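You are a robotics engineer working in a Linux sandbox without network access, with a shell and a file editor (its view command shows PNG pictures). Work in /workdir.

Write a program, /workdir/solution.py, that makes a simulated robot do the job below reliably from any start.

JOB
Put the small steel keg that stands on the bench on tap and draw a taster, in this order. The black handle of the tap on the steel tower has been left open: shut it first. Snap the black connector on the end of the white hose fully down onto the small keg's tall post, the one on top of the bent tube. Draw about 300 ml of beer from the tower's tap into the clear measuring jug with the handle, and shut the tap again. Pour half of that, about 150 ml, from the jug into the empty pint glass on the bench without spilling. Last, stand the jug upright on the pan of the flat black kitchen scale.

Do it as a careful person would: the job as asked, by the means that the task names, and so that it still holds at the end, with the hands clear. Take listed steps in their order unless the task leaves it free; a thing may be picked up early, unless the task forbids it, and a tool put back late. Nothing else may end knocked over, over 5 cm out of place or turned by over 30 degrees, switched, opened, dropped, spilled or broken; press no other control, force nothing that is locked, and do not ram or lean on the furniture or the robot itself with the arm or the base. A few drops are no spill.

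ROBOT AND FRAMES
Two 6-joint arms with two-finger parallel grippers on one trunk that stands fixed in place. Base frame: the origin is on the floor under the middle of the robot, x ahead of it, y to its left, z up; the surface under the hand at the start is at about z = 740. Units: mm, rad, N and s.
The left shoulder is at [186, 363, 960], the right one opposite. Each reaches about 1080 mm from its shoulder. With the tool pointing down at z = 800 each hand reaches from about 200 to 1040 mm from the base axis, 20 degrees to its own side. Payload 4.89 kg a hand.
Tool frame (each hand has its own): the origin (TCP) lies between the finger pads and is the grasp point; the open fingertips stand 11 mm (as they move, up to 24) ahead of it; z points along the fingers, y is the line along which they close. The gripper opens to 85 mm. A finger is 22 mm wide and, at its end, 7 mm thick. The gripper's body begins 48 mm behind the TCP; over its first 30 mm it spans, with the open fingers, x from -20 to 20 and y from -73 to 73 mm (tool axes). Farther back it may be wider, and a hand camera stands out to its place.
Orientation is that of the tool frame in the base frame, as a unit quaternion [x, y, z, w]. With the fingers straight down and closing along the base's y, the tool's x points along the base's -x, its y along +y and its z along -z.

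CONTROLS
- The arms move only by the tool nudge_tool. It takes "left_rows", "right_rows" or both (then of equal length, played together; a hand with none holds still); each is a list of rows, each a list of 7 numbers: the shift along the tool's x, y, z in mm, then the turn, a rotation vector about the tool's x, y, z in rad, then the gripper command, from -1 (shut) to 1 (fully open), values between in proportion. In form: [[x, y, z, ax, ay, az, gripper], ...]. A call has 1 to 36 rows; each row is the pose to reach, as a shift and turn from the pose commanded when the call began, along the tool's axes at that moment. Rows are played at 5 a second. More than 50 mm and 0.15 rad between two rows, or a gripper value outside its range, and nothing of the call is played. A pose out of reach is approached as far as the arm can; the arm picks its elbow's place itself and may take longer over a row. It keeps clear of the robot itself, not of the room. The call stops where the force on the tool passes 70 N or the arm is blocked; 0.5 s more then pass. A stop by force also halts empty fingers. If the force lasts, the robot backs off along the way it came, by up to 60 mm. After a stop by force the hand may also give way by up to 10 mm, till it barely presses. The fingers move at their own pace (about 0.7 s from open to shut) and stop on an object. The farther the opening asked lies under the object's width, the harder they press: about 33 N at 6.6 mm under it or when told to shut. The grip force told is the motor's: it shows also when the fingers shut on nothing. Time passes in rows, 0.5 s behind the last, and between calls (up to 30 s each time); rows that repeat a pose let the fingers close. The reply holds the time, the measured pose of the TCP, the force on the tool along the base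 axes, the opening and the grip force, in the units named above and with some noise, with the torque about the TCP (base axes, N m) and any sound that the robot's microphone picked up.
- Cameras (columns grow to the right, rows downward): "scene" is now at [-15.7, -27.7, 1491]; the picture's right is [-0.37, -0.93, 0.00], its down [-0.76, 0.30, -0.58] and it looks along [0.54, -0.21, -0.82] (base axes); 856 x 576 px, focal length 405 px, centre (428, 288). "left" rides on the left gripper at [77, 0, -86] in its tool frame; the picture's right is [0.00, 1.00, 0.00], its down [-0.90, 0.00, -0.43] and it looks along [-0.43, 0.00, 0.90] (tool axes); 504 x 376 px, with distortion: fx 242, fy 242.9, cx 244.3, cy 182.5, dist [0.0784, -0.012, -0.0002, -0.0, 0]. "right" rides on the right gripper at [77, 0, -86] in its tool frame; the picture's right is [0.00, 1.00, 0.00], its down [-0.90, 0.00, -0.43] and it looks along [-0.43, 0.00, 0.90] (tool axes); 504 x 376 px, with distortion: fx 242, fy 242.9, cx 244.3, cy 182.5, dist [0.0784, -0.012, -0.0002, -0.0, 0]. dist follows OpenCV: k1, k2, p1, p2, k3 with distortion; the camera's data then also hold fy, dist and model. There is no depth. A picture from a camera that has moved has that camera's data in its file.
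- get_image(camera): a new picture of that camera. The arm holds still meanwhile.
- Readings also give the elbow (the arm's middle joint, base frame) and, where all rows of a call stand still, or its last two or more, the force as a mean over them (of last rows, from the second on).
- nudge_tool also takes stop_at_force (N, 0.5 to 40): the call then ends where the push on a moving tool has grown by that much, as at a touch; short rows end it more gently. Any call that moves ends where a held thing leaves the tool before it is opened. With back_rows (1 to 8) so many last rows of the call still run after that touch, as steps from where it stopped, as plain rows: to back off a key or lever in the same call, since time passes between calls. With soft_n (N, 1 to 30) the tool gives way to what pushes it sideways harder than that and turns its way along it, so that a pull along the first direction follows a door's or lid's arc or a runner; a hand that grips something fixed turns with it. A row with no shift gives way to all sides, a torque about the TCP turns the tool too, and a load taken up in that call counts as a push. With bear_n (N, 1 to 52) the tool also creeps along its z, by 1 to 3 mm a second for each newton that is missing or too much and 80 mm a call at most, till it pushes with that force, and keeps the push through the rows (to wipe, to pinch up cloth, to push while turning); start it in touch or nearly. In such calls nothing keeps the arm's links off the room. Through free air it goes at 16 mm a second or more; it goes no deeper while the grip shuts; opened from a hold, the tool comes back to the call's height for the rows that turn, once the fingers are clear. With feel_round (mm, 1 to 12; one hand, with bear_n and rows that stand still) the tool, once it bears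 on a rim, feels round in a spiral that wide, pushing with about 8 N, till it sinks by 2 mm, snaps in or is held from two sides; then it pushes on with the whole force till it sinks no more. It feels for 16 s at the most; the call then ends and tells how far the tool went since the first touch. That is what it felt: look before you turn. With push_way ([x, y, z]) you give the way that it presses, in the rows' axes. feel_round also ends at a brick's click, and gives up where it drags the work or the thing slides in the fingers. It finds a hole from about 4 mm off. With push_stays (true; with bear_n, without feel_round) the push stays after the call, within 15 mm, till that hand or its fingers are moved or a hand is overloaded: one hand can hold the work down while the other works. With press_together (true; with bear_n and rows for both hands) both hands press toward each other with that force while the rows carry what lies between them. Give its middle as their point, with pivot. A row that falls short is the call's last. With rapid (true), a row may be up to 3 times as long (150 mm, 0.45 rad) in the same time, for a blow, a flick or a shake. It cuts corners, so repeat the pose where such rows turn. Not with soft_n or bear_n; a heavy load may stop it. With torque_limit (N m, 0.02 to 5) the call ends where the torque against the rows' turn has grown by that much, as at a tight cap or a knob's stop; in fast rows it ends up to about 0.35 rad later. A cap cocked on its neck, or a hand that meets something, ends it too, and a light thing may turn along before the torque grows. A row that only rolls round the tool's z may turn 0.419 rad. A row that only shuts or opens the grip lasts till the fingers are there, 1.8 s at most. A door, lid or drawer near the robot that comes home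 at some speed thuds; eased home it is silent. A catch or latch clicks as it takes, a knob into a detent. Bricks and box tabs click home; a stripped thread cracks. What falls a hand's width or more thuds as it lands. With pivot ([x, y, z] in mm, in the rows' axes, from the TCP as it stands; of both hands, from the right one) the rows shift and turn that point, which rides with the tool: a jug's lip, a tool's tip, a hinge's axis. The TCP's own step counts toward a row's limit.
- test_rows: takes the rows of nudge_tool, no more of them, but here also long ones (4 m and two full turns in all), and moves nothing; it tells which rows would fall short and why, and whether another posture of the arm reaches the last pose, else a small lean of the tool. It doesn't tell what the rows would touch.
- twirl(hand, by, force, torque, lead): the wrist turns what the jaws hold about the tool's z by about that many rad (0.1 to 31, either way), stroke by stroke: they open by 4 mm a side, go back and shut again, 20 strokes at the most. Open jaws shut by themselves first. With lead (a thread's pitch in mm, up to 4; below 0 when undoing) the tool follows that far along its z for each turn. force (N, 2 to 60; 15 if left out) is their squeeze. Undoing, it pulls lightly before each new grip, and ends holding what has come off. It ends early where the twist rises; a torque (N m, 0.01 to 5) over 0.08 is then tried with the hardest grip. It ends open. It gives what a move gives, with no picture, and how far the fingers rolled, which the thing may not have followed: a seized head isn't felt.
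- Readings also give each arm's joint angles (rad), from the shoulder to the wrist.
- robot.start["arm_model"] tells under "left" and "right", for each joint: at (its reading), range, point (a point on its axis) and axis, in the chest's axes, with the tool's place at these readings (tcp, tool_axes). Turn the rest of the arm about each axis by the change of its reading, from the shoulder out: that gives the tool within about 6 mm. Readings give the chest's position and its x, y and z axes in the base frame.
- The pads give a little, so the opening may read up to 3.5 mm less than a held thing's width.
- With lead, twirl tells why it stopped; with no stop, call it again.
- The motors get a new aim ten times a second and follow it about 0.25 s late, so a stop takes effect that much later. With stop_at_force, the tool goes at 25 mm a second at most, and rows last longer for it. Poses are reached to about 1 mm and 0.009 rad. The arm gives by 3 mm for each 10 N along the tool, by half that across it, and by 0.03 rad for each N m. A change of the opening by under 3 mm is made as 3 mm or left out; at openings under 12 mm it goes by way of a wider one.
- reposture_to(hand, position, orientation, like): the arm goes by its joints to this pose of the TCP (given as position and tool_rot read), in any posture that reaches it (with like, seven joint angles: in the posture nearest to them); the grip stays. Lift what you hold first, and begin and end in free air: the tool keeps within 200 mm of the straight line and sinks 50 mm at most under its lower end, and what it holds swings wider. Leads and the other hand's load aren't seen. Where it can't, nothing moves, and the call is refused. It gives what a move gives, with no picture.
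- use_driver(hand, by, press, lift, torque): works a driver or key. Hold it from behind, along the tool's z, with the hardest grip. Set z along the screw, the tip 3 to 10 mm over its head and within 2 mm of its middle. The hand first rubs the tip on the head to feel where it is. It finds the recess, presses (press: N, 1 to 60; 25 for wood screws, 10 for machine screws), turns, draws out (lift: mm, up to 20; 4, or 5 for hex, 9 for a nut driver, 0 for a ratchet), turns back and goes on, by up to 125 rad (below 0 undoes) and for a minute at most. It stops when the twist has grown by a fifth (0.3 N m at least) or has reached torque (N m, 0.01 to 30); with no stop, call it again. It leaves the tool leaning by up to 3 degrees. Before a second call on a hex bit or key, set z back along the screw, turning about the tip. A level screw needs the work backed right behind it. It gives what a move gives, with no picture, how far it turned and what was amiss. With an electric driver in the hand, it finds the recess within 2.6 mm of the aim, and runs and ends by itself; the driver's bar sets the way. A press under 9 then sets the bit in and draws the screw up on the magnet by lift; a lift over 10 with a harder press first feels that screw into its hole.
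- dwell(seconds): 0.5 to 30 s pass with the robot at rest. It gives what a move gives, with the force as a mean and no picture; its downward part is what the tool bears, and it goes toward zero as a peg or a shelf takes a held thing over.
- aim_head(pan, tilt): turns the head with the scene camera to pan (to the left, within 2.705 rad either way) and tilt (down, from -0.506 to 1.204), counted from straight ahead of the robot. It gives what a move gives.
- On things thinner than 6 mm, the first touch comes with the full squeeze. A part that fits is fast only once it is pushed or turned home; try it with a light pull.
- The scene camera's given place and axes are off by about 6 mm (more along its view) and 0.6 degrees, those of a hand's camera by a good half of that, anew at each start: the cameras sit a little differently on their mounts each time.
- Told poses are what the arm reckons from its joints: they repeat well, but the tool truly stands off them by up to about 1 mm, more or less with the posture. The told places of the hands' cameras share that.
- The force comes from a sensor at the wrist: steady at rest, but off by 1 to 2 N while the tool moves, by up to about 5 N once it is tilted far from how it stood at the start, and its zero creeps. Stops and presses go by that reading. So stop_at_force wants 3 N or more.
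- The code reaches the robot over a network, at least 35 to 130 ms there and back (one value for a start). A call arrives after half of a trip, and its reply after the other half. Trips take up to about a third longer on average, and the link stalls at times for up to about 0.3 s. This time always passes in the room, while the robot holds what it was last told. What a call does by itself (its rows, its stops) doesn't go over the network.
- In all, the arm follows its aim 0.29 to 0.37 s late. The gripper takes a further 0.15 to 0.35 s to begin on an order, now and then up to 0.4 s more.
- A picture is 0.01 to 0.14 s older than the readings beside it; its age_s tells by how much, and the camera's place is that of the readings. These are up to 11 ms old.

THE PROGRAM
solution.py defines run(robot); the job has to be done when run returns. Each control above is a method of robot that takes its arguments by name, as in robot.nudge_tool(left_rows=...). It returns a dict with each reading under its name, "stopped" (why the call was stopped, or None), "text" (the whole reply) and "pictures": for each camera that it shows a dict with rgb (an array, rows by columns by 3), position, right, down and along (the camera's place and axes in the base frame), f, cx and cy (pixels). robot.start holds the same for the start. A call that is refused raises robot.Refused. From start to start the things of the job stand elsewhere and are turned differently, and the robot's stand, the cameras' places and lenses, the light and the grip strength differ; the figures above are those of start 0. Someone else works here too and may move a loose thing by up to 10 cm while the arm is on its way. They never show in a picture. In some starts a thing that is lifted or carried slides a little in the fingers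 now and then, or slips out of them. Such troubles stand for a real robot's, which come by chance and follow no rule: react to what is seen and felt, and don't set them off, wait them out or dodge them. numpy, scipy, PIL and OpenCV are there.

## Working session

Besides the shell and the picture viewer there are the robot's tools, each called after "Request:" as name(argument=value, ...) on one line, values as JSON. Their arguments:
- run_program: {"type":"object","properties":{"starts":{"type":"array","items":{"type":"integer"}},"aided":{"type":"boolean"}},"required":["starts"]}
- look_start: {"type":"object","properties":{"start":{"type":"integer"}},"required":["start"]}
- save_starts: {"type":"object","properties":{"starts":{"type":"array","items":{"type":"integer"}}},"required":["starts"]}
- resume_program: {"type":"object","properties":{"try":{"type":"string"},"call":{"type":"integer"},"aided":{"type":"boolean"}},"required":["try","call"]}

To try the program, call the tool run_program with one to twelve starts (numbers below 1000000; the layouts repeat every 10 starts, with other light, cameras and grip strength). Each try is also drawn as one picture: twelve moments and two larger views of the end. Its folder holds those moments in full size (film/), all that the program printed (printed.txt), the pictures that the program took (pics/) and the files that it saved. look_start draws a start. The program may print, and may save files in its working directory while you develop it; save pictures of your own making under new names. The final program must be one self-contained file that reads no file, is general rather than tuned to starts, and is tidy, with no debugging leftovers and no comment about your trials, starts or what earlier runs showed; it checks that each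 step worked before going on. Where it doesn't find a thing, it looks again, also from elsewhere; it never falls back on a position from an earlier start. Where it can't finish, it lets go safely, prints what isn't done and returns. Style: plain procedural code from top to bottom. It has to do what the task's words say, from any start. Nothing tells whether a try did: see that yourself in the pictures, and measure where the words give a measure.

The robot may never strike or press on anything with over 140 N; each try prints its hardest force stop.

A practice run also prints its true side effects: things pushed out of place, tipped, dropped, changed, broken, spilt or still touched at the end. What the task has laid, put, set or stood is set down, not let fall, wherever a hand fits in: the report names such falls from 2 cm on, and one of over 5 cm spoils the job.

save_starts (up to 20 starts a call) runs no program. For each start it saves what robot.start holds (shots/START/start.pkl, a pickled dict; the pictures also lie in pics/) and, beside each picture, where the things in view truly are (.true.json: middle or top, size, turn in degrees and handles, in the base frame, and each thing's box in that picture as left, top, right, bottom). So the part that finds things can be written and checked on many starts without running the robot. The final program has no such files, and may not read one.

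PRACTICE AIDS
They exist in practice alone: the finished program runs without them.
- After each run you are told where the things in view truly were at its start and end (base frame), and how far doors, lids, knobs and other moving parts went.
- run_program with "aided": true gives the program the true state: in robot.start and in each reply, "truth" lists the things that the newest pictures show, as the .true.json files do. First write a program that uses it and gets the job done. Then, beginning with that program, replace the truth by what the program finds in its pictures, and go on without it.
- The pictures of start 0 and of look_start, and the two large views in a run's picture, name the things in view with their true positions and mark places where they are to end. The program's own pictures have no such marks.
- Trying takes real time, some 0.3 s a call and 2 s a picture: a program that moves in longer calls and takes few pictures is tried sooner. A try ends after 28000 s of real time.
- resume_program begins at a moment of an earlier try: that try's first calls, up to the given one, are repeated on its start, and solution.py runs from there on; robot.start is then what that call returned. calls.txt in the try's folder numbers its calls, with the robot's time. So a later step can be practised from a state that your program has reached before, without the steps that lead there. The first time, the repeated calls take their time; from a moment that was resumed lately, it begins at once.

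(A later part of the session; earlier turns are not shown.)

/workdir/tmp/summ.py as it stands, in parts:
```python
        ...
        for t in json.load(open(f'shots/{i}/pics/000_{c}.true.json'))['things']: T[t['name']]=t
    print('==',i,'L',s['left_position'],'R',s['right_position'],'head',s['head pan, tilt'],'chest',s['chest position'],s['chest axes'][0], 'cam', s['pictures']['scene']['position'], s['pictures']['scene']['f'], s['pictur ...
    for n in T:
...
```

View /workdir/tmp/m0.png

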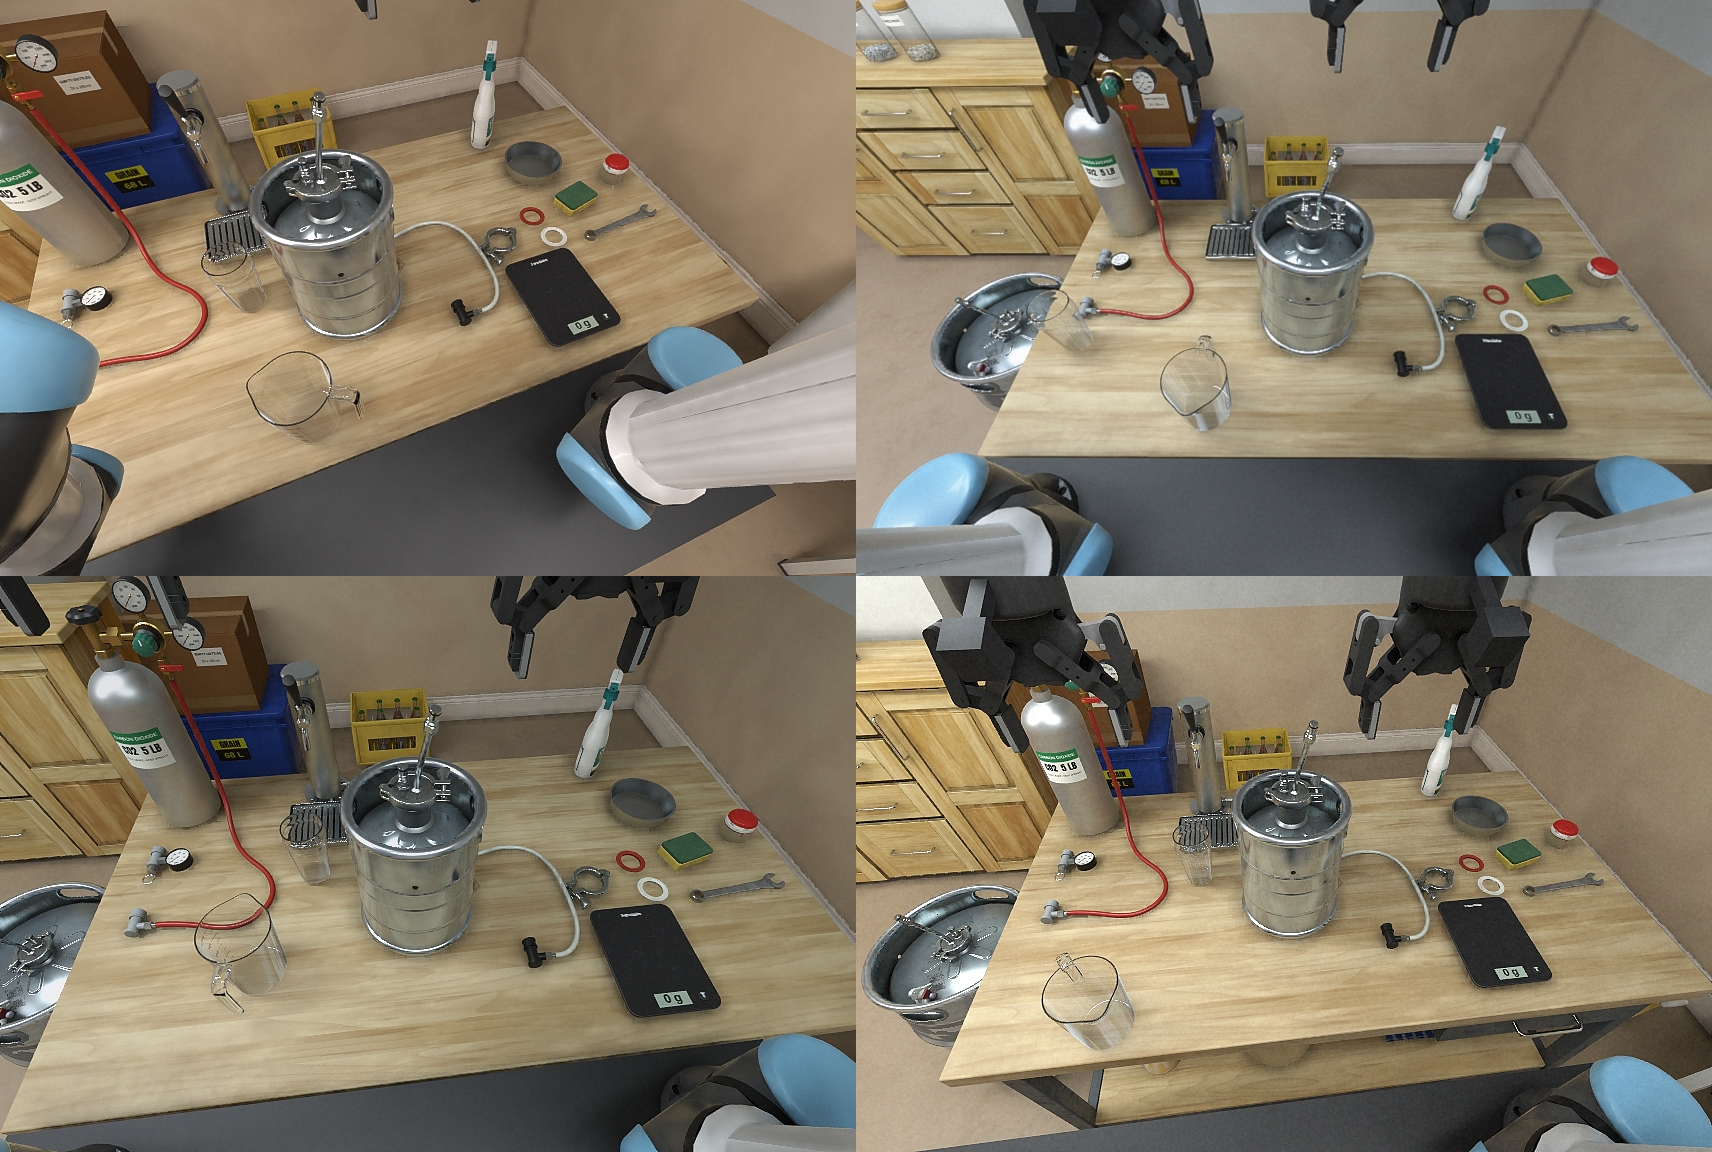

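View /workdir/tmp/m1.png

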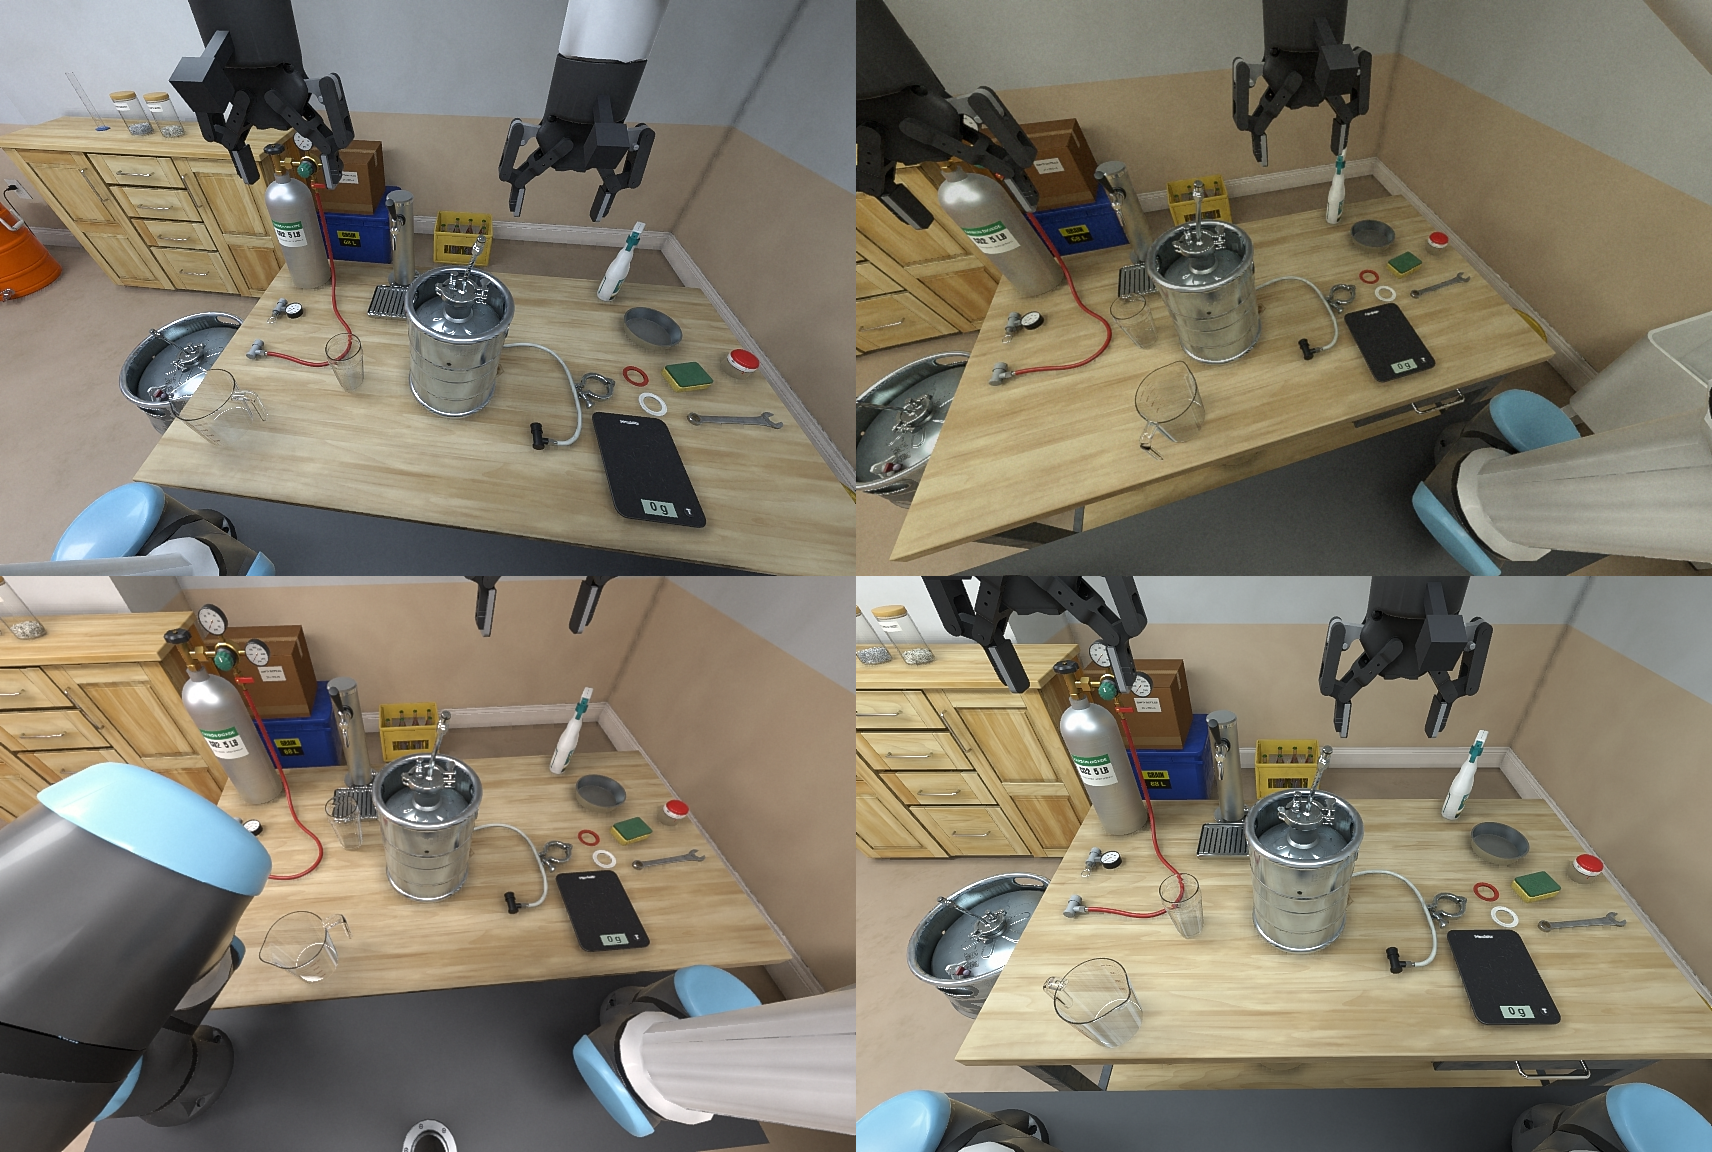

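View /workdir/tmp/m2.png

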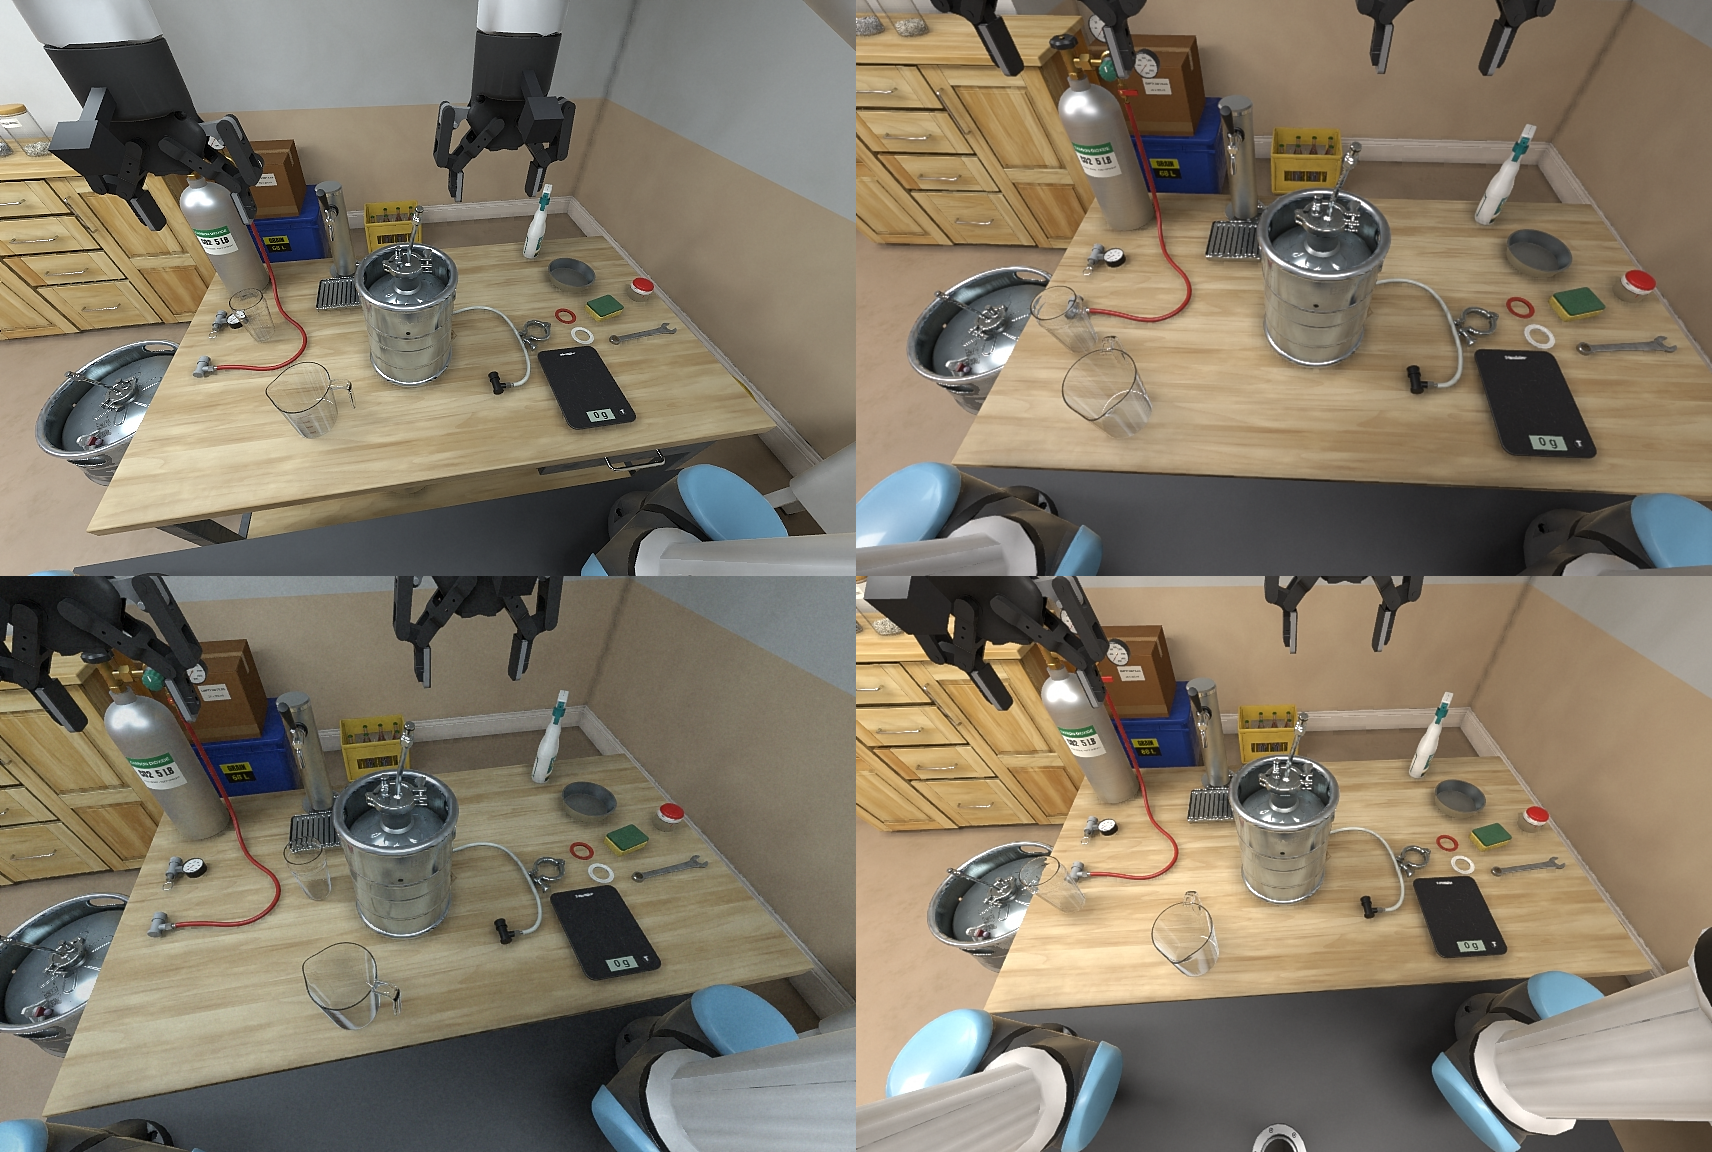

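```bash
cd /workdir; cat > tmp/cam.py <<'E'
import numpy as np, cv2, json, pickle
from PIL import Image
def load(path):
    p=json.load(open(path[:-4]+'.json'))
    p={k:(np.array(v) if isinstance(v,list) else v) for k,v in p.items()}
    p['rgb']=np.array(Image.open(path).convert('RGB'))
    return p
def project(p,P):
    d=np.asarray(P,float)-p['position']
    z=d@p['along']; z=np.where(z>1,z,1e-6)
    x=d@p['right']/z; y=d@p['down']/z
    if 'dist' in p:
        k1,k2,p1,p2,k3=p['dist']; r2=np.minimum(x*x+y*y,3.0); g=1+r2*(k1+r2*(k2+r2*k3))
        x,y=x*g+2*p1*x*y+p2*(r2+2*x*x), y*g+p1*(r2+2*y*y)+2*p2*x*y
    return np.stack([p['cx']+p['f']*x,p['cy']+p.get('fy',p['f'])*y],-1)
def ray(p,uv):
    uv=np.asarray(uv,float)
    xd=(uv[...,0]-p['cx'])/p['f']; yd=(uv[...,1]-p['cy'])/p.get('fy',p['f'])
    x,y=xd,yd
    if 'dist' in p:
        k1,k2,p1,p2,k3=p['dist']
        for _ in range(10):
            r2=x*x+y*y; g=1+r2*(k1+r2*(k2+r2*k3))
            x,y=(xd-2*p1*x*y-p2*(r2+2*x*x))/g,(yd-p1*(r2+2*y*y)-2*p2*x*y)/g
    d=x[...,None]*p['right']+y[...,None]*p['down']+p['along']
    return d/np.linalg.norm(d,axis=-1,keepdims=True)
def onz(p,uv,z):
    d=ray(p,uv); return p['position']+d*((z-p['position'][2])/d[...,2])[...,None]
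def plane(p,o,a,b,ra,rb,step):
    "rows go along a (from ra[0] to ra[1]), columns along b"
    A=np.arange(ra[0],ra[1],step*np.sign(ra[1]-ra[0])); B=np.arange(rb[0],rb[1],step*np.sign(rb[1]-rb[0]))
    P=np.array(o,float)+A[:,None,None]*np.array(a,float)+B[None,:,None]*np.array(b,float)
    uv=project(p,P).astype(np.float32)
    return cv2.remap(p['rgb'],uv[...,0],uv[...,1],cv2.INTER_CUBIC),A,B
def grid(im,A,B,g):
    im=im.copy()
    for v in np.arange(np.ceil(min(A)/g)*g,max(A),g):
        i=int(np.argmin(abs(A-v))); im[i,::3]=(0,255,255); cv2.putText(im,'%d'%v,(0,i),0,0.35,(255,0,0))
    for v in np.arange(np.ceil(min(B)/g)*g,max(B),g):
        i=int(np.argmin(abs(B-v))); im[::3,i]=(0,255,255); cv2.putText(im,'%d'%v,(i,10),0,0.35,(255,0,0))
    return im
def tri(ps,uvs):
    M=np.zeros((3,3)); b=np.zeros(3)
    for p,uv in zip(ps,uvs):
        d=ray(p,np.array(uv,float)); Q=np.eye(3)-np.outer(d,d); M+=Q; b+=Q@p['position']
    return np.linalg.solve(M,b)
def sheet(ims,cols,path,scale=1):
    h=max(i.shape[0] for i in ims); w=max(i.shape[1] for i in ims)
    rows=-(-len(ims)//cols); S=np.zeros((rows*h,cols*w,3),np.uint8)
    for k,i in enumerate(ims):
        if i.ndim==2: i=np.dstack([i]*3)
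        S[k//cols*h:k//cols*h+i.shape[0],k%cols*w:k%cols*w+i.shape[1]]=i
    if scale!=1: S=cv2.resize(S,None,fx=scale,fy=scale,interpolation=cv2.INTER_AREA if scale<1 else cv2.INTER_CUBIC)
    Image.fromarray(S).save(path)
E
cd tmp; python3 -c "
from cam import *
p=load('../shots/1/pics/000_scene.png')
im,A,B=plane(p,[0,0,740],[1,0,0],[0,1,0],(1100,100),(700,-950),1.5)
sheet([grid(im,A,B,100)],1,'v.png')
"
```

```text
(no output)
```

View /workdir/tmp/v.png

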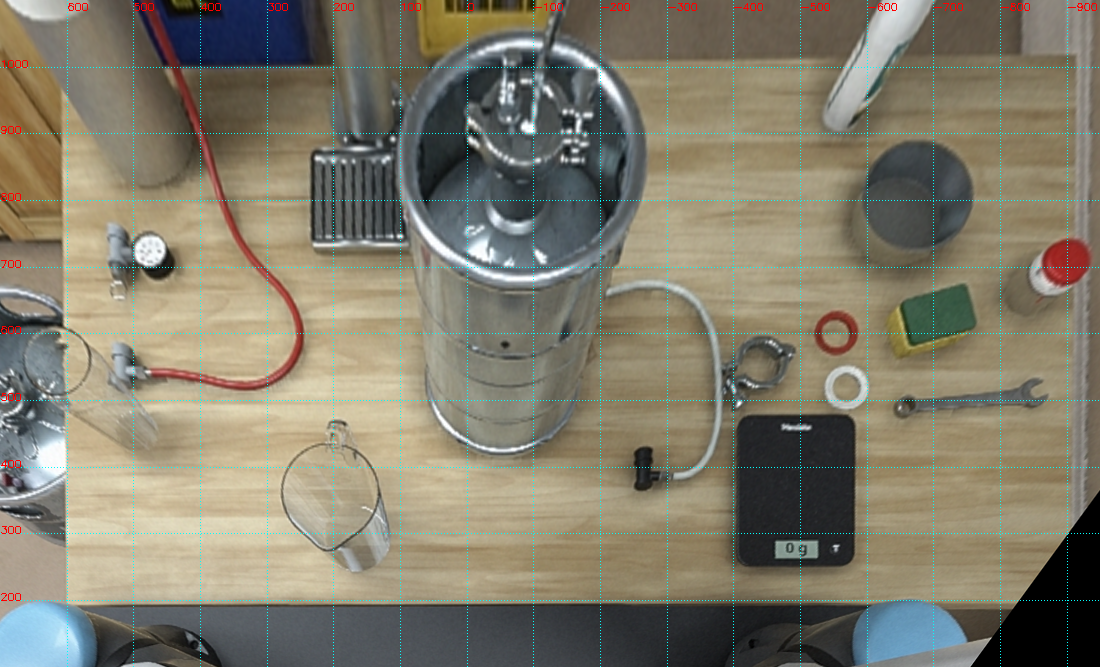

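```bash
cd /workdir; cat > tmp/kin.py <<'E'
import numpy as np
from scipy.spatial.transform import Rotation
X,Y,Z=np.eye(3)
def unit(v):
    v=np.asarray(v,float); return v/np.linalg.norm(v)
def rot(axis,a): return Rotation.from_rotvec(unit(axis)*a).as_matrix()
def frame(z,x):
    z=unit(z); x=unit(np.asarray(x,float)-z*(z@np.asarray(x,float))); return np.column_stack([x,np.cross(z,x),z])
LIM=np.array([[-2.967,2.967],[-1.658,1.954],[0.035,2.862],[-1.151,4.764],[-2.967,2.967],[-3.054,3.054]])
BASE={'left':np.array([60.,420,960]),'right':np.array([60.,-420,960])}
SG={'left':-1,'right':1}
def fk(hand,q):
    s=SG[hand]; yaw=s*q[0]
    r=np.array([np.cos(yaw),np.sin(yaw),0]); a=np.array([-np.sin(yaw),np.cos(yaw),0])
    b=BASE[hand]
    up=np.sin(q[1])*r+np.cos(q[1])*Z; fo=np.sin(q[1]+q[2])*r+np.cos(q[1]+q[2])*Z
    ph=q[1]+q[2]-q[3]; d=np.cos(ph)*r-np.sin(ph)*Z
    z=np.cos(q[4])*s*a+np.sin(q[4])*(-np.sin(ph)*r-np.cos(ph)*Z)
    x=rot(z,s*q[5])@(-d)
    e=b+425*up; w1=e+392*fo+s*7*a; w2=w1+s*127*a; w3=w2+100*d
    return w3+242*z,np.column_stack([x,np.cross(z,x),z]),[b+s*138*a,e+s*138*a,e+s*7*a,w1,w2,w3]
def ik(hand,p,R):
    s=SG[hand]; z=R[:,2]; w=np.asarray(p,float)-242*z-BASE[hand]; h=np.hypot(w[0],w[1]); out=[]
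    if h<135: return out
    for yaw in (np.arctan2(w[1],w[0])-s*np.arcsin(134/h),np.arctan2(w[1],w[0])+np.pi+s*np.arcsin(134/h)):
        yaw=(yaw+np.pi)%(2*np.pi)-np.pi
        r=np.array([np.cos(yaw),np.sin(yaw),0]); a=np.array([-np.sin(yaw),np.cos(yaw),0])
        for f in (1,-1):
            q5=f*np.arccos(np.clip(s*a@z,-1,1)); ph=np.arctan2(-f*z@r,-f*z[2]); d=np.cos(ph)*r-np.sin(ph)*Z
            v=w-100*d; u,t=v@r,v[2]; c=(u*u+t*t-425**2-392**2)/(2*425*392)
            if abs(c)>1: continue
            q3=np.arccos(c); q2=np.arctan2(u,t)-np.arctan2(392*np.sin(q3),425+392*c)
            q4=(q2+q3-ph+1.34)%(2*np.pi)-1.34
            q6=s*np.arctan2(np.cross(-d,R[:,0])@z,-d@R[:,0])
            q=np.array([s*yaw,q2,q3,q4,q5,q6])
            if np.all(q>LIM[:,0]) and np.all(q<LIM[:,1]): out.append(q)
    return out
def q7(q): return [float(v) for v in (q[0],q[1],0,q[2],q[3],q[4],q[5])]
def q6(q): return np.array([q[0],q[1],q[3],q[4],q[5],q[6]])
E
cd tmp; python3 -c "
from kin import *
import pickle
np.set_printoptions(precision=3,suppress=True)
for i in (0,1):
  s=pickle.load(open(f'../shots/{i}/start.pkl','rb'))
  for h in ('left','right'):
    q=q6(s[h+'_joint angles']); p,R,_=fk(h,q); print(h,p,s[h+'_position'],Rotation.from_matrix(R).as_quat(),s[h+'_tool_rot']); print(q,ik(h,p,R))
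"
cat > ../tmp/mot.py <<'E'
S={}
def note(r):
    S.update({k:v for k,v in r.items() if k!='pictures'}); return r
def pose(hand):
    return np.array(S[hand+'_position'],float),Rotation.from_quat(S[hand+'_tool_rot']).as_matrix()
GRIP={'left':1.0,'right':1.0}
def rows_to(hand,p,R,grip,mm,rad,hold=0):
    p0,R0=pose(hand); d=R0.T@(np.asarray(p,float)-p0); w=Rotation.from_matrix(R0.T@R).as_rotvec()
    n=max(1,int(np.ceil(max(np.linalg.norm(d)/mm,np.linalg.norm(w)/rad))))
    rows=[[*(d*k/n),*(w*k/n),grip] for k in range(1,n+1)]
    return [[float(v) for v in r] for r in rows+rows[-1:]*hold]
def move(robot,hand,p=None,R=None,grip=None,mm=40,rad=0.13,hold=0,**kw):
    p=pose(hand)[0] if p is None else p; R=pose(hand)[1] if R is None else R
    if grip is not None: GRIP[hand]=grip
    while True:
        rows=rows_to(hand,p,R,GRIP[hand],mm,rad,hold)
        r=note(robot.nudge_tool(**{hand+'_rows':rows[:36]},**kw))
        if r['stopped'] or len(rows)<=36: break
    if r['stopped']: print('STOP',r['stopped'])
    e=np.linalg.norm(pose(hand)[0]-p)
    if e>4: print('short by',round(e,1),pose(hand)[0])
    return r
CAMP=np.array([77.,0,-86]); CAMTILT=np.arctan2(0.431,0.902)
def view(eye,at,up):
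    Rc=frame(np.asarray(at,float)-eye,up); R=Rc@rot(Y,CAMTILT)
    return np.asarray(eye,float)-R@CAMP,R
def repost(robot,hand,p,R,flip=None):
    qs=[q for q in ik(hand,p,R) if abs(q[0])<2 and (flip is None or (q[4]<0)==flip)]
    q0=q6(S[hand+'_joint angles']); q=min(qs,key=lambda q:np.abs(q-q0).sum())
    r=note(robot.reposture_to(hand=hand,position=[float(v) for v in p],orientation=[float(v) for v in Rotation.from_matrix(R).as_quat()],like=q7(q)))
    if r['stopped']: print('STOP',r['stopped'])
    return r
def snap(robot,cam):
    r=note(robot.get_image(camera=cam)); return r['pictures'][cam]
E
cat > ../tmp/e1.py <<'E'
def run(robot):
    note(robot.start)
    np.set_printoptions(precision=3,suppress=True)
    r=move(robot,'right',[380,-270,1300],frame(-Z,-X)); print(r['text']); print(r.keys(), r['pictures'].keys())
    move(robot,'right',*view(np.array([340,-270,1000.]),[390,-270,750],-X)); snap(robot,'right')
    move(robot,'right',*view(np.array([350,-270,900.]),[390,-270,750],-X)); snap(robot,'right')
    move(robot,'right',*view(np.array([390,-360,890.]),[390,-270,750],-Y)); snap(robot,'right')
    move(robot,'right',*view(np.array([380,-330,1250.]),[480,-70,1000],-Y)); snap(robot,'right')
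    move(robot,'right',*view(np.array([470,-200,1340.]),[480,-70,1194],-Y)); snap(robot,'right')
    move(robot,'right',*view(np.array([370,-90,1350.]),[480,-70,1194],-X)); snap(robot,'right')
    move(robot,'right',[380,-400,1300],frame(-Z,-X))
    move(robot,'left',*view(np.array([230,171,1150.]),[295,171,885],-X)); snap(robot,'left')
    move(robot,'left',*view(np.array([320,330,1050.]),[330,171,820],Y)); snap(robot,'left')
    move(robot,'left',[450,280,1250],frame(-Z,Y))
    move(robot,'left',*view(np.array([700,330,1200.]),[820,150,1023],Y-X)); snap(robot,'left')
    move(robot,'left',*view(np.array([600,200,1150.]),[820,150,950],-Z)); snap(robot,'left')
    move(robot,'left',*view(np.array([620,260,1000.]),[800,150,850],-Z)); snap(robot,'left')
    for k in range(4):
        r=note(robot.dwell(seconds=2)); print(r['text'])
E
cat > ../tmp/mk.sh <<'E'
#!/bin/bash
cd /workdir/tmp; cat kin.py mot.py "$@" > ../solution.py
E
chmod +x mk.sh; ./mk.sh e1.py
```

```text
left [ 260.913  537.764 1326.454] [260.7, 538.1, 1326.6] [ 0.002  1.     0.    -0.   ] [0.002, 1.0, 0.001, 0.0]
[-1.143 -0.536  1.438  0.902  1.571 -1.147] [array([-1.143, -0.536,  1.438,  0.902,  1.571, -1.147]), array([-1.143, -0.128,  1.201,  4.215, -1.571,  1.995])]
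right [ 352.17  -163.005 1348.482] [352.3, -162.6, 1348.2] [0.    1.    0.    0.001] [0.0, 1.0, 0.0, 0.0]
[ 0.37  -0.155  1.159  1.005  1.571  0.37 ] [array([ 0.37 , -0.155,  1.159,  1.005,  1.571,  0.37 ]), array([ 0.37 ,  0.36 ,  0.575,  4.077, -1.571, -2.772]), array([-2.068, -0.911,  0.575, -0.337,  1.57 , -2.068]), array([-2.068, -0.951,  1.159,  3.349, -1.57 ,  1.074])]
left [ 360.459  144.196 1326.907] [360.7, 143.6, 1326.3] [-0.     1.    -0.     0.001] [0.0, 1.0, 0.0, 0.0]
[ 0.408 -0.14   1.211  1.073  1.571  0.408] [array([ 0.408, -0.14 ,  1.211,  1.073,  1.571,  0.408]), array([ 0.408,  0.376,  0.617,  4.137, -1.571, -2.734]), array([-2.063, -0.968,  0.618, -0.352,  1.569, -2.063]), array([-2.063, -1.015,  1.211,  3.336, -1.569,  1.078])]
right [ 376.612  -92.912 1365.6  ] [376.8, -92.7, 1365.5] [0.    1.    0.    0.001] [0.0, 1.0, 0.001, 0.001]
[0.503 0.028 0.939 0.969 1.571 0.503] [array([0.503, 0.028, 0.939, 0.969, 1.571, 0.503]), array([-2.04 , -0.926,  0.939,  3.153, -1.57 ,  1.101])]
```

Request:
run_program(starts=[1])

```text
start 1: the program ran to its end; ended at 45 s after 29 calls; force stops 0; side effects: none; picture: runs/002_start1/film.png
truly, at the start (base frame, mm): tap handle middle [788.0, 150.0, 1074.0], turned to 32.0 degrees (shut 0.0, open 32.0); small keg beer post middle [480.0, -70.0, 1194.0], turned to 0.0 degrees (shut 0.0, open 180.0); measuring jug middle [295.0, 171.0, 812.0], turned -3.0 degrees; pint glass middle [437.0, 501.0, 815.0], turned 180.0 degrees; kitchen scale pan top [358.0, -470.0, 758.0], turned -90.0 degrees; small keg gas post middle [516.0, -32.0, 1081.0], turned to 0.0 degrees (shut 0.0, open 180.0); small keg clamp middle [492.0, -45.0, 1057.0], turned -98.0 degrees; small keg clamp swing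 bolt middle [507.0, -91.0, 1057.0], turned to 0.1 degrees (shut 0.0, open 95.0); small keg clamp jaw middle [530.0, -48.0, 1057.0], turned to -0.2 degrees (shut 0.0, open 115.0); small keg clamp wing nut middle [538.0, -96.0, 1057.0], turned to 4.8 degrees (shut 0.0, open 2520.0); small keg cap middle [508.0, -45.0, 983.0], turned 0.0 degrees
truly, at the end (base frame, mm): tap handle middle [788.0, 150.0, 1074.0], turned to 32.0 degrees (shut 0.0, open 32.0); small keg beer post middle [480.0, -70.0, 1194.0], turned to 0.0 degrees (shut 0.0, open 180.0); measuring jug middle [295.0, 171.0, 812.0], turned -3.0 degrees; pint glass middle [437.0, 501.0, 815.0], turned 180.0 degrees; kitchen scale pan top [358.0, -470.0, 758.0], turned -90.0 degrees; red gas hose middle [698.0, 353.0, 813.0]; drip tray grate middle [765.0, 150.0, 751.0], turned -90.0 degrees; drip tray middle [765.0, 150.0, 750.0], turned -90.0 degrees; regulator knob middle [825.0, 388.0, 1155.0], turned to 0.0 degrees (shut 0.0, open 300.0); gas bottle middle [865.0, 421.0, 993.0], turned -90.0 degrees; small keg clamp jaw middle [530.0, -48.0, 1057.0], turned to -0.2 degrees (shut 0.0, open 115.0); small keg gas post middle [516.0, -32.0, 1081.0], turned to 0.0 degrees (shut 0.0, open 180.0); small keg cap middle [508.0, -45.0, 983.0], turned 0.0 degrees; small keg middle [509.0, -45.0, 898.0], turned 0.0 degrees; small keg clamp middle [492.0, -45.0, 1057.0], turned -98.0 degrees; bleeder valve middle [691.0, 488.0, 753.0], turned -90.0 degrees
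truly, parts that move: tap handle turns from 0 (shut) to 32 (open) degrees: 32 at the start, 32 to 32 on the way, 32 at the end; small keg beer post turns from 0 (shut) to 180 (open) degrees: 0 at the start, 0 to 0 on the way, 0 at the end; small keg gas post turns from 0 (shut) to 180 (open) degrees: 0 at the start, 0 to 0 on the way, 0 at the end; small keg clamp swing bolt turns from 0 (shut) to 95 (open) degrees: 0.1 at the start, 0.1 to 0.1 on the way, 0.1 at the end; small keg clamp jaw turns from 0 (shut) to 115 (open) degrees: -0.2 at the start, -0.2 to -0.2 on the way, -0.2 at the end; small keg clamp wing nut turns from 0 (shut) to 2520 (open) degrees: 4.8 at the start, 4.8 to 4.8 on the way, 4.8 at the end; black beer disconnect collar slides from 0 (shut) to 4 (open) mm: -0 at the start, -0 to -0 on the way, -0 at the end; spare clamp wing nut turns from 0 (shut) to 2520 (open) degrees: 42.2 at the start, 42.2 to 42.2 on the way, 42.2 at the end
, [0.0, 1.0, 0.0], [0.0, 0.0, 1.0]]
head pan, tilt: [0.007, 0.881]
time_s: 39.3
left_position: [712.9, 203.2, 961.9]
left_tool_rot: [0.262, 0.932, -0.067, 0.241]
left_contact_force: [-0.4, -0.4, 0.0]
left_mean force: [-0.21, -0.53, -0.12]
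left_moment: [0.03, -0.08, 0.13]
left_width: 85.1
left_grip_force: 0.1
left_joint angles: [0.04, 0.36, 0.0, 1.833, 2.642, 1.335, -0.452]
left_elbow: [209.0, 407.0, 1358.0]
right_position: [380.6, -399.7, 1299.8]
right_tool_rot: [0.001, 1.0, 0.001, 0.0]
right_contact_force: [0.1, 0.5, 0.0]
right_mean force: [0.09, 0.45, -0.12]
right_moment: [-0.07, 0.02, 0.01]
right_width: 85.1
right_grip_force: 0.0
right_joint angles: [-0.368, -0.37, 0.0, 1.447, 1.077, 1.569, -0.367]
right_elbow: [-80.9, -358.1, 1355.9]
chest position: [-0.1, 0.0, 960.1]
chest axes: [[1.0, 0.0, 0.0], [0.0, 1.0, 0.0], [0.0, 0.0, 1.0]]
head pan, tilt: [0.007, 0.881]
time_s: 41.9
left_position: [712.9, 203.2, 961.9]
left_tool_rot: [0.262, 0.932, -0.067, 0.241]
left_contact_force: [0.0, -0.6, 0.0]
left_mean force: [-0.2, -0.54, -0.08]
left_moment: [0.07, -0.03, 0.13]
left_width: 85.1
left_grip_force: 0.1
left_joint angles: [0.04, 0.36, 0.0, 1.833, 2.642, 1.335, -0.452]
left_elbow: [209.0, 407.0, 1358.0]
right_position: [380.6, -399.7, 1299.8]
right_tool_rot: [0.001, 1.0, 0.001, 0.0]
right_contact_force: [0.1, 0.4, 0.0]
right_mean force: [0.07, 0.44, -0.12]
right_moment: [-0.05, 0.03, 0.02]
right_width: 85.1
right_grip_force: 0.1
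right_joint angles: [-0.368, -0.37, 0.0, 1.447, 1.077, 1.569, -0.367]
right_elbow: [-80.9, -358.1, 1355.9]
chest position: [-0.1, 0.0, 960.1]
chest axes: [[1.0, 0.0, 0.0], [0.0, 1.0, 0.0], [0.0, 0.0, 1.0]]
head pan, tilt: [0.007, 0.881]
time_s: 44.5
left_position: [712.9, 203.2, 961.9]
left_tool_rot: [0.262, 0.932, -0.067, 0.241]
left_contact_force: [-0.3, -0.4, -0.1]
left_mean force: [-0.21, -0.57, -0.07]
left_moment: [0.03, -0.07, 0.13]
left_width: 85.1
left_grip_force: 0.0
left_joint angles: [0.04, 0.36, 0.0, 1.833, 2.642, 1.335, -0.452]
left_elbow: [209.0, 407.0, 1358.0]
right_position: [380.6, -399.7, 1299.8]
right_tool_rot: [0.001, 1.0, 0.001, 0.0]
right_contact_force: [-0.1, 0.4, -0.1]
right_mean force: [0.04, 0.45, -0.13]
right_moment: [-0.05, 0.0, 0.02]
right_width: 85.1
right_grip_force: 0.2
right_joint angles: [-0.368, -0.37, 0.0, 1.447, 1.077, 1.569, -0.367]
right_elbow: [-80.9, -358.1, 1355.9]
chest position: [-0.1, 0.0, 960.1]
chest axes: [[1.0, 0.0, 0.0], [0.0, 1.0, 0.0], [0.0, 0.0, 1.0]]
head pan, tilt: [0.007, 0.881]
```

```bash
cd /workdir; ls runs/002_start1 runs/002_start1/pics | tr '\n' ' '; head -c 1500 runs/002_start1/printed.txt; grep -n -E "STOP|short|dict_keys" runs/002_start1/printed.txt; head -5 runs/002_start1/calls.txt
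```

```text
runs/002_start1: calls.txt film film.png pics printed.txt solution.py  runs/002_start1/pics: 000_left.json 000_left.png 000_right.json 000_right.png 000_scene.json 000_scene.png 003_right.json 003_right.png 006_right.json 006_right.png 008_right.json 008_right.png 011_right.json 011_right.png 013_right.json 013_right.png 016_right.json 016_right.png 019_left.json 019_left.png 022_left.json 022_left.png 025_left.json 025_left.png 028_left.json 028_left.png 030_left.json 030_left.png time_s: 1.7
left_position: [360.7, 143.6, 1326.4]
left_tool_rot: [0.0, 1.0, 0.0, 0.0]
left_contact_force: [0.2, -0.5, 0.3]
left_moment: [0.07, 0.03, 0.0]
left_width: 85.1
left_grip_force: 0.2
left_joint angles: [0.408, -0.14, 0.0, 1.211, 1.073, 1.571, 0.408]
left_elbow: [2.9, 436.9, 1381.1]
right_position: [379.5, -269.5, 1299.8]
right_tool_rot: [0.0, 1.0, 0.002, 0.0]
right_contact_force: [0.4, 0.2, 0.0]
right_moment: [-0.03, 0.09, 0.0]
right_width: 85.1
right_grip_force: 0.1
right_joint angles: [0.047, -0.297, 0.0, 1.405, 1.108, 1.566, 0.047]
right_elbow: [-65.0, -419.0, 1366.1]
right joints allow a turn about the tool's z of: [2.967, -2.967]
chest position: [-0.1, 0.0, 960.1]
chest axes: [[1.0, -0.0001, 0.0], [0.0001, 1.0, 0.0], [0.0, 0.0, 1.0]]
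head pan, tilt: [0.007, 0.881]
dict_keys(['stopped', 'text', 'time_s', 'left_position', 'left_tool_rot', 'left_contact_force', 'left_moment', 'left_width', 'left_grip_force', 'left_joint angles', 'left_elbow', 'right_position', 'right_tool_rot', 'right_contact_force', 'right_moment', 'right_width', 'right_grip_force', 'right_joint angles', 'right_elbow', "right joints allow a turn about the tool's z of", 'chest position', 'chest axes', 'head pan, tilt', 'pictures']) dict_keys([])
time_s: 36.8
left_position: [712.9, 203.2, 961.9]
left_tool_rot: [0.262, 0.932, -0.067, 0.241]
left_contact_force: [-0.1, -0.5, -0.2]
left_mean force: [-0.25, -0.55, -0.12]
left_moment: [0.05, -0.06, 0.13]
left_width: 85.1
left_grip_force: 0.1
left_joint an22:dict_keys(['stopped', 'text', 'time_s', 'left_position', 'left_tool_rot', 'left_contact_force', 'left_moment', 'left_width', 'left_grip_force', 'left_joint angles', 'left_elbow', 'right_position', 'right_tool_rot', 'right_contact_force', 'right_moment', 'right_width', 'right_grip_force', 'right_joint angles', 'right_elbow', "right joints allow a turn about the tool's z of", 'chest position', 'chest axes', 'head pan, tilt', 'pictures']) dict_keys([])
1 1.7 s nudge_tool
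2 4.6 s nudge_tool
3 4.7 s get_image
4 6.0 s nudge_tool
5 6.1 s get_image
```

```bash
cd /workdir/tmp; cat > sh.py <<'E'
import sys,glob
from cam import *
d=sys.argv[1]; fs=sorted(glob.glob(f'../runs/{d}*/pics/*.png'))
sel=sys.argv[2]; cols=int(sys.argv[3]) if len(sys.argv)>3 else 3; sc=float(sys.argv[4]) if len(sys.argv)>4 else 1
fs=[f for f in fs if not f.split('/')[-1].startswith('000')]
if ':' in sel: fs=eval('fs[%s]'%sel)
elif sel[0].isdigit(): fs=[f for f in fs if int(f.split('/')[-1][:3]) in map(int,sel.split(','))]
else: fs=[f for f in fs if sel in f.split('/')[-1]]
ims=[]
for f in fs:
    im=load(f)['rgb'].copy(); cv2.putText(im,f.split('/')[-1][:-4],(2,12),0,0.45,(255,255,0)); ims.append(im)
sheet(ims,cols,'v.png',sc); print(len(ims))
E
python3 sh.py 002 : 3
```

```text
11
```

View /workdir/tmp/v.png

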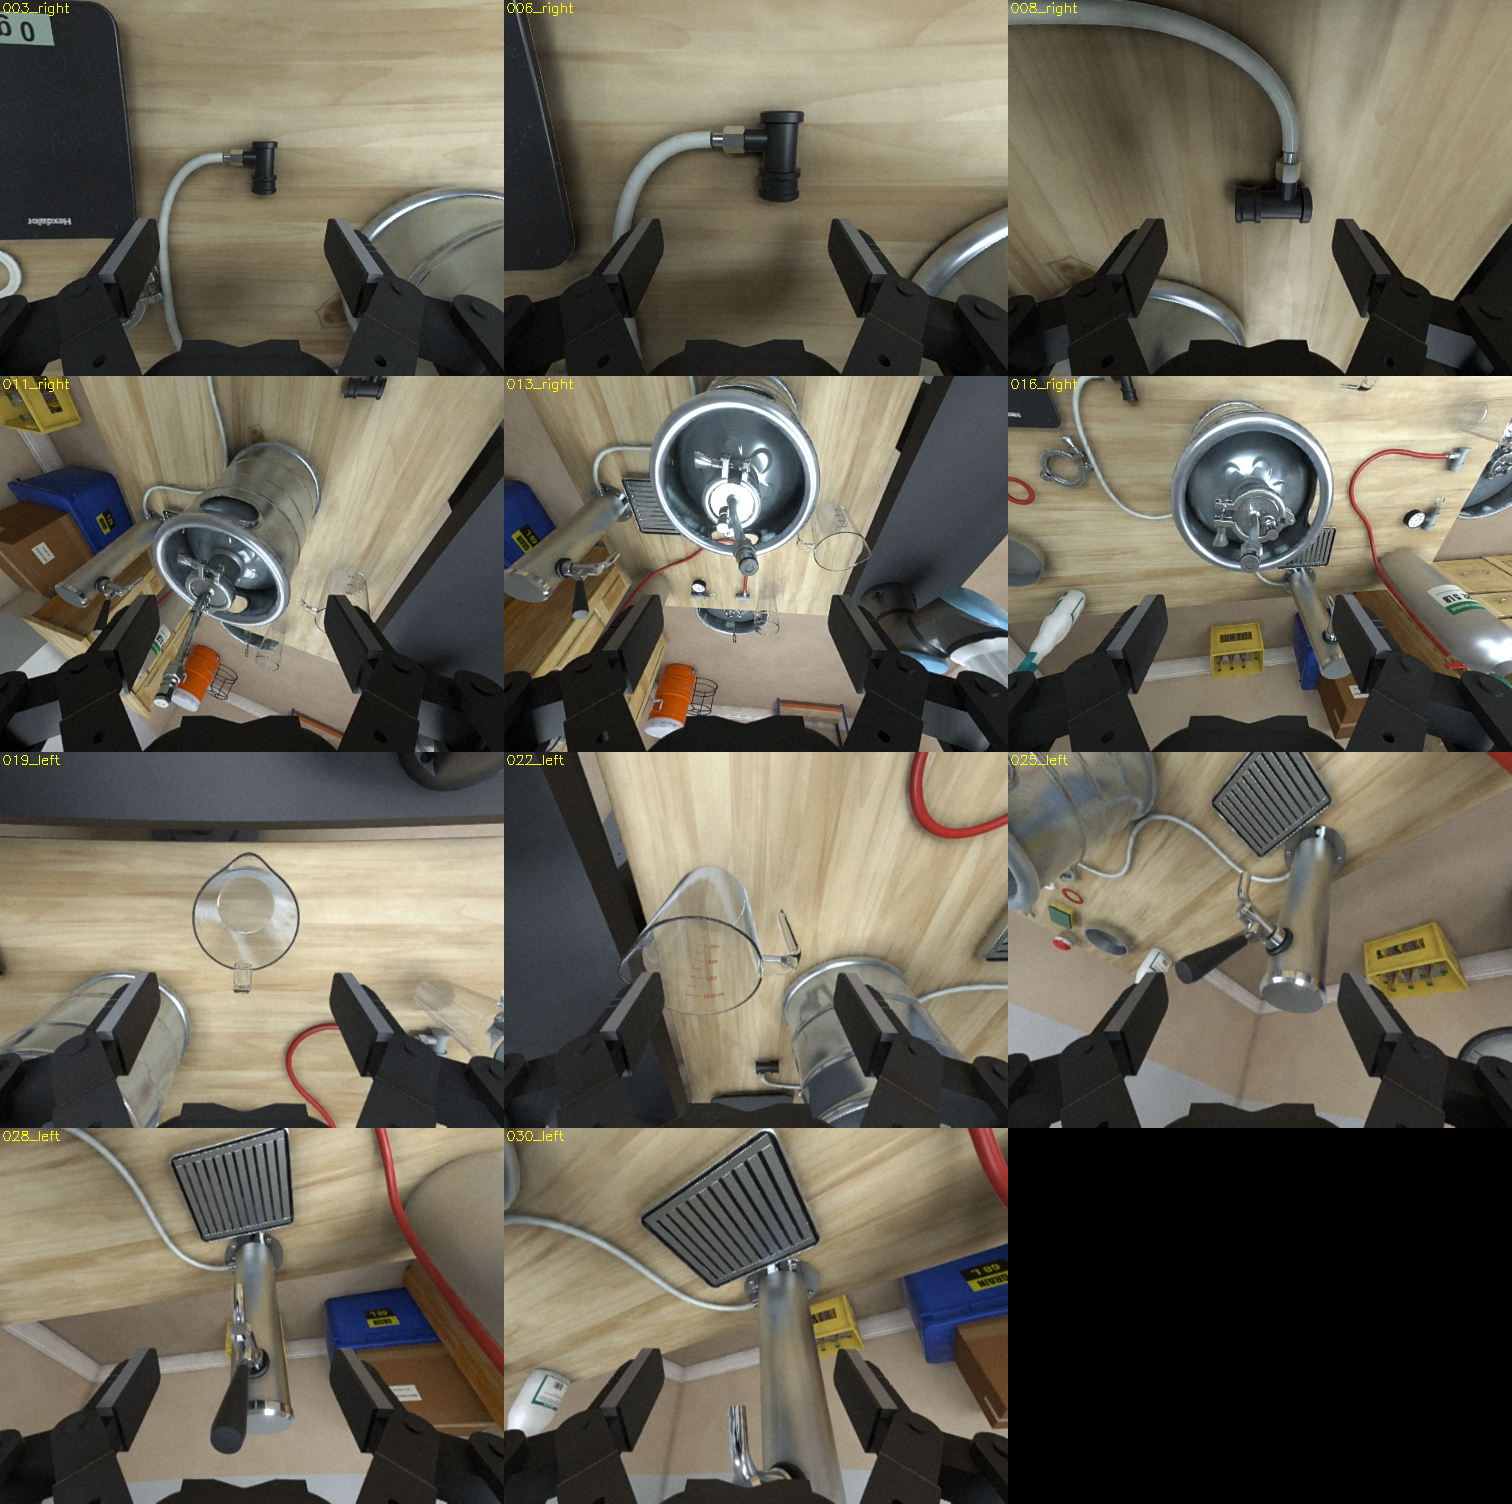

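```bash
cd /workdir/tmp; python3 -c "
from cam import *
P=lambda n:load(f'../runs/002_start1/pics/{n}.png')
ims=[]
for n in ('006_right','008_right'):
    im,A,B=plane(P(n),[0,0,755],[1,0,0],[0,1,0],(440,340),(-230,-330),0.2); ims.append(grid(im,A,B,10))
im,A,B=plane(P('019_left'),[-295,-171,0]*np.array([0,0,0])+[295,171,885],[np.cos(-.052),np.sin(-.052),0],[np.sin(.052),np.cos(.052),0],(110,-90),(100,-100),0.4); ims.append(grid(im,A,B,20))
im,A,B=plane(P('022_left'),[295,171,740],[0,0,1],[np.cos(-.052),np.sin(-.052),0],(170,-30),(-90,110),0.4); ims.append(grid(im,A,B,20))
im,A,B=plane(P('025_left'),[0,150,0],[0,0,1],[1,0,0],(1140,920),(730,950),0.44); ims.append(grid(im,A,B,20))
im,A,B=plane(P('028_left'),[0,0,758],[1,0,0],[0,1,0],(900,680),(260,40),0.44); ims.append(grid(im,A,B,20))
sheet(ims,3,'v.png')
"
```

```text
(no output)
```

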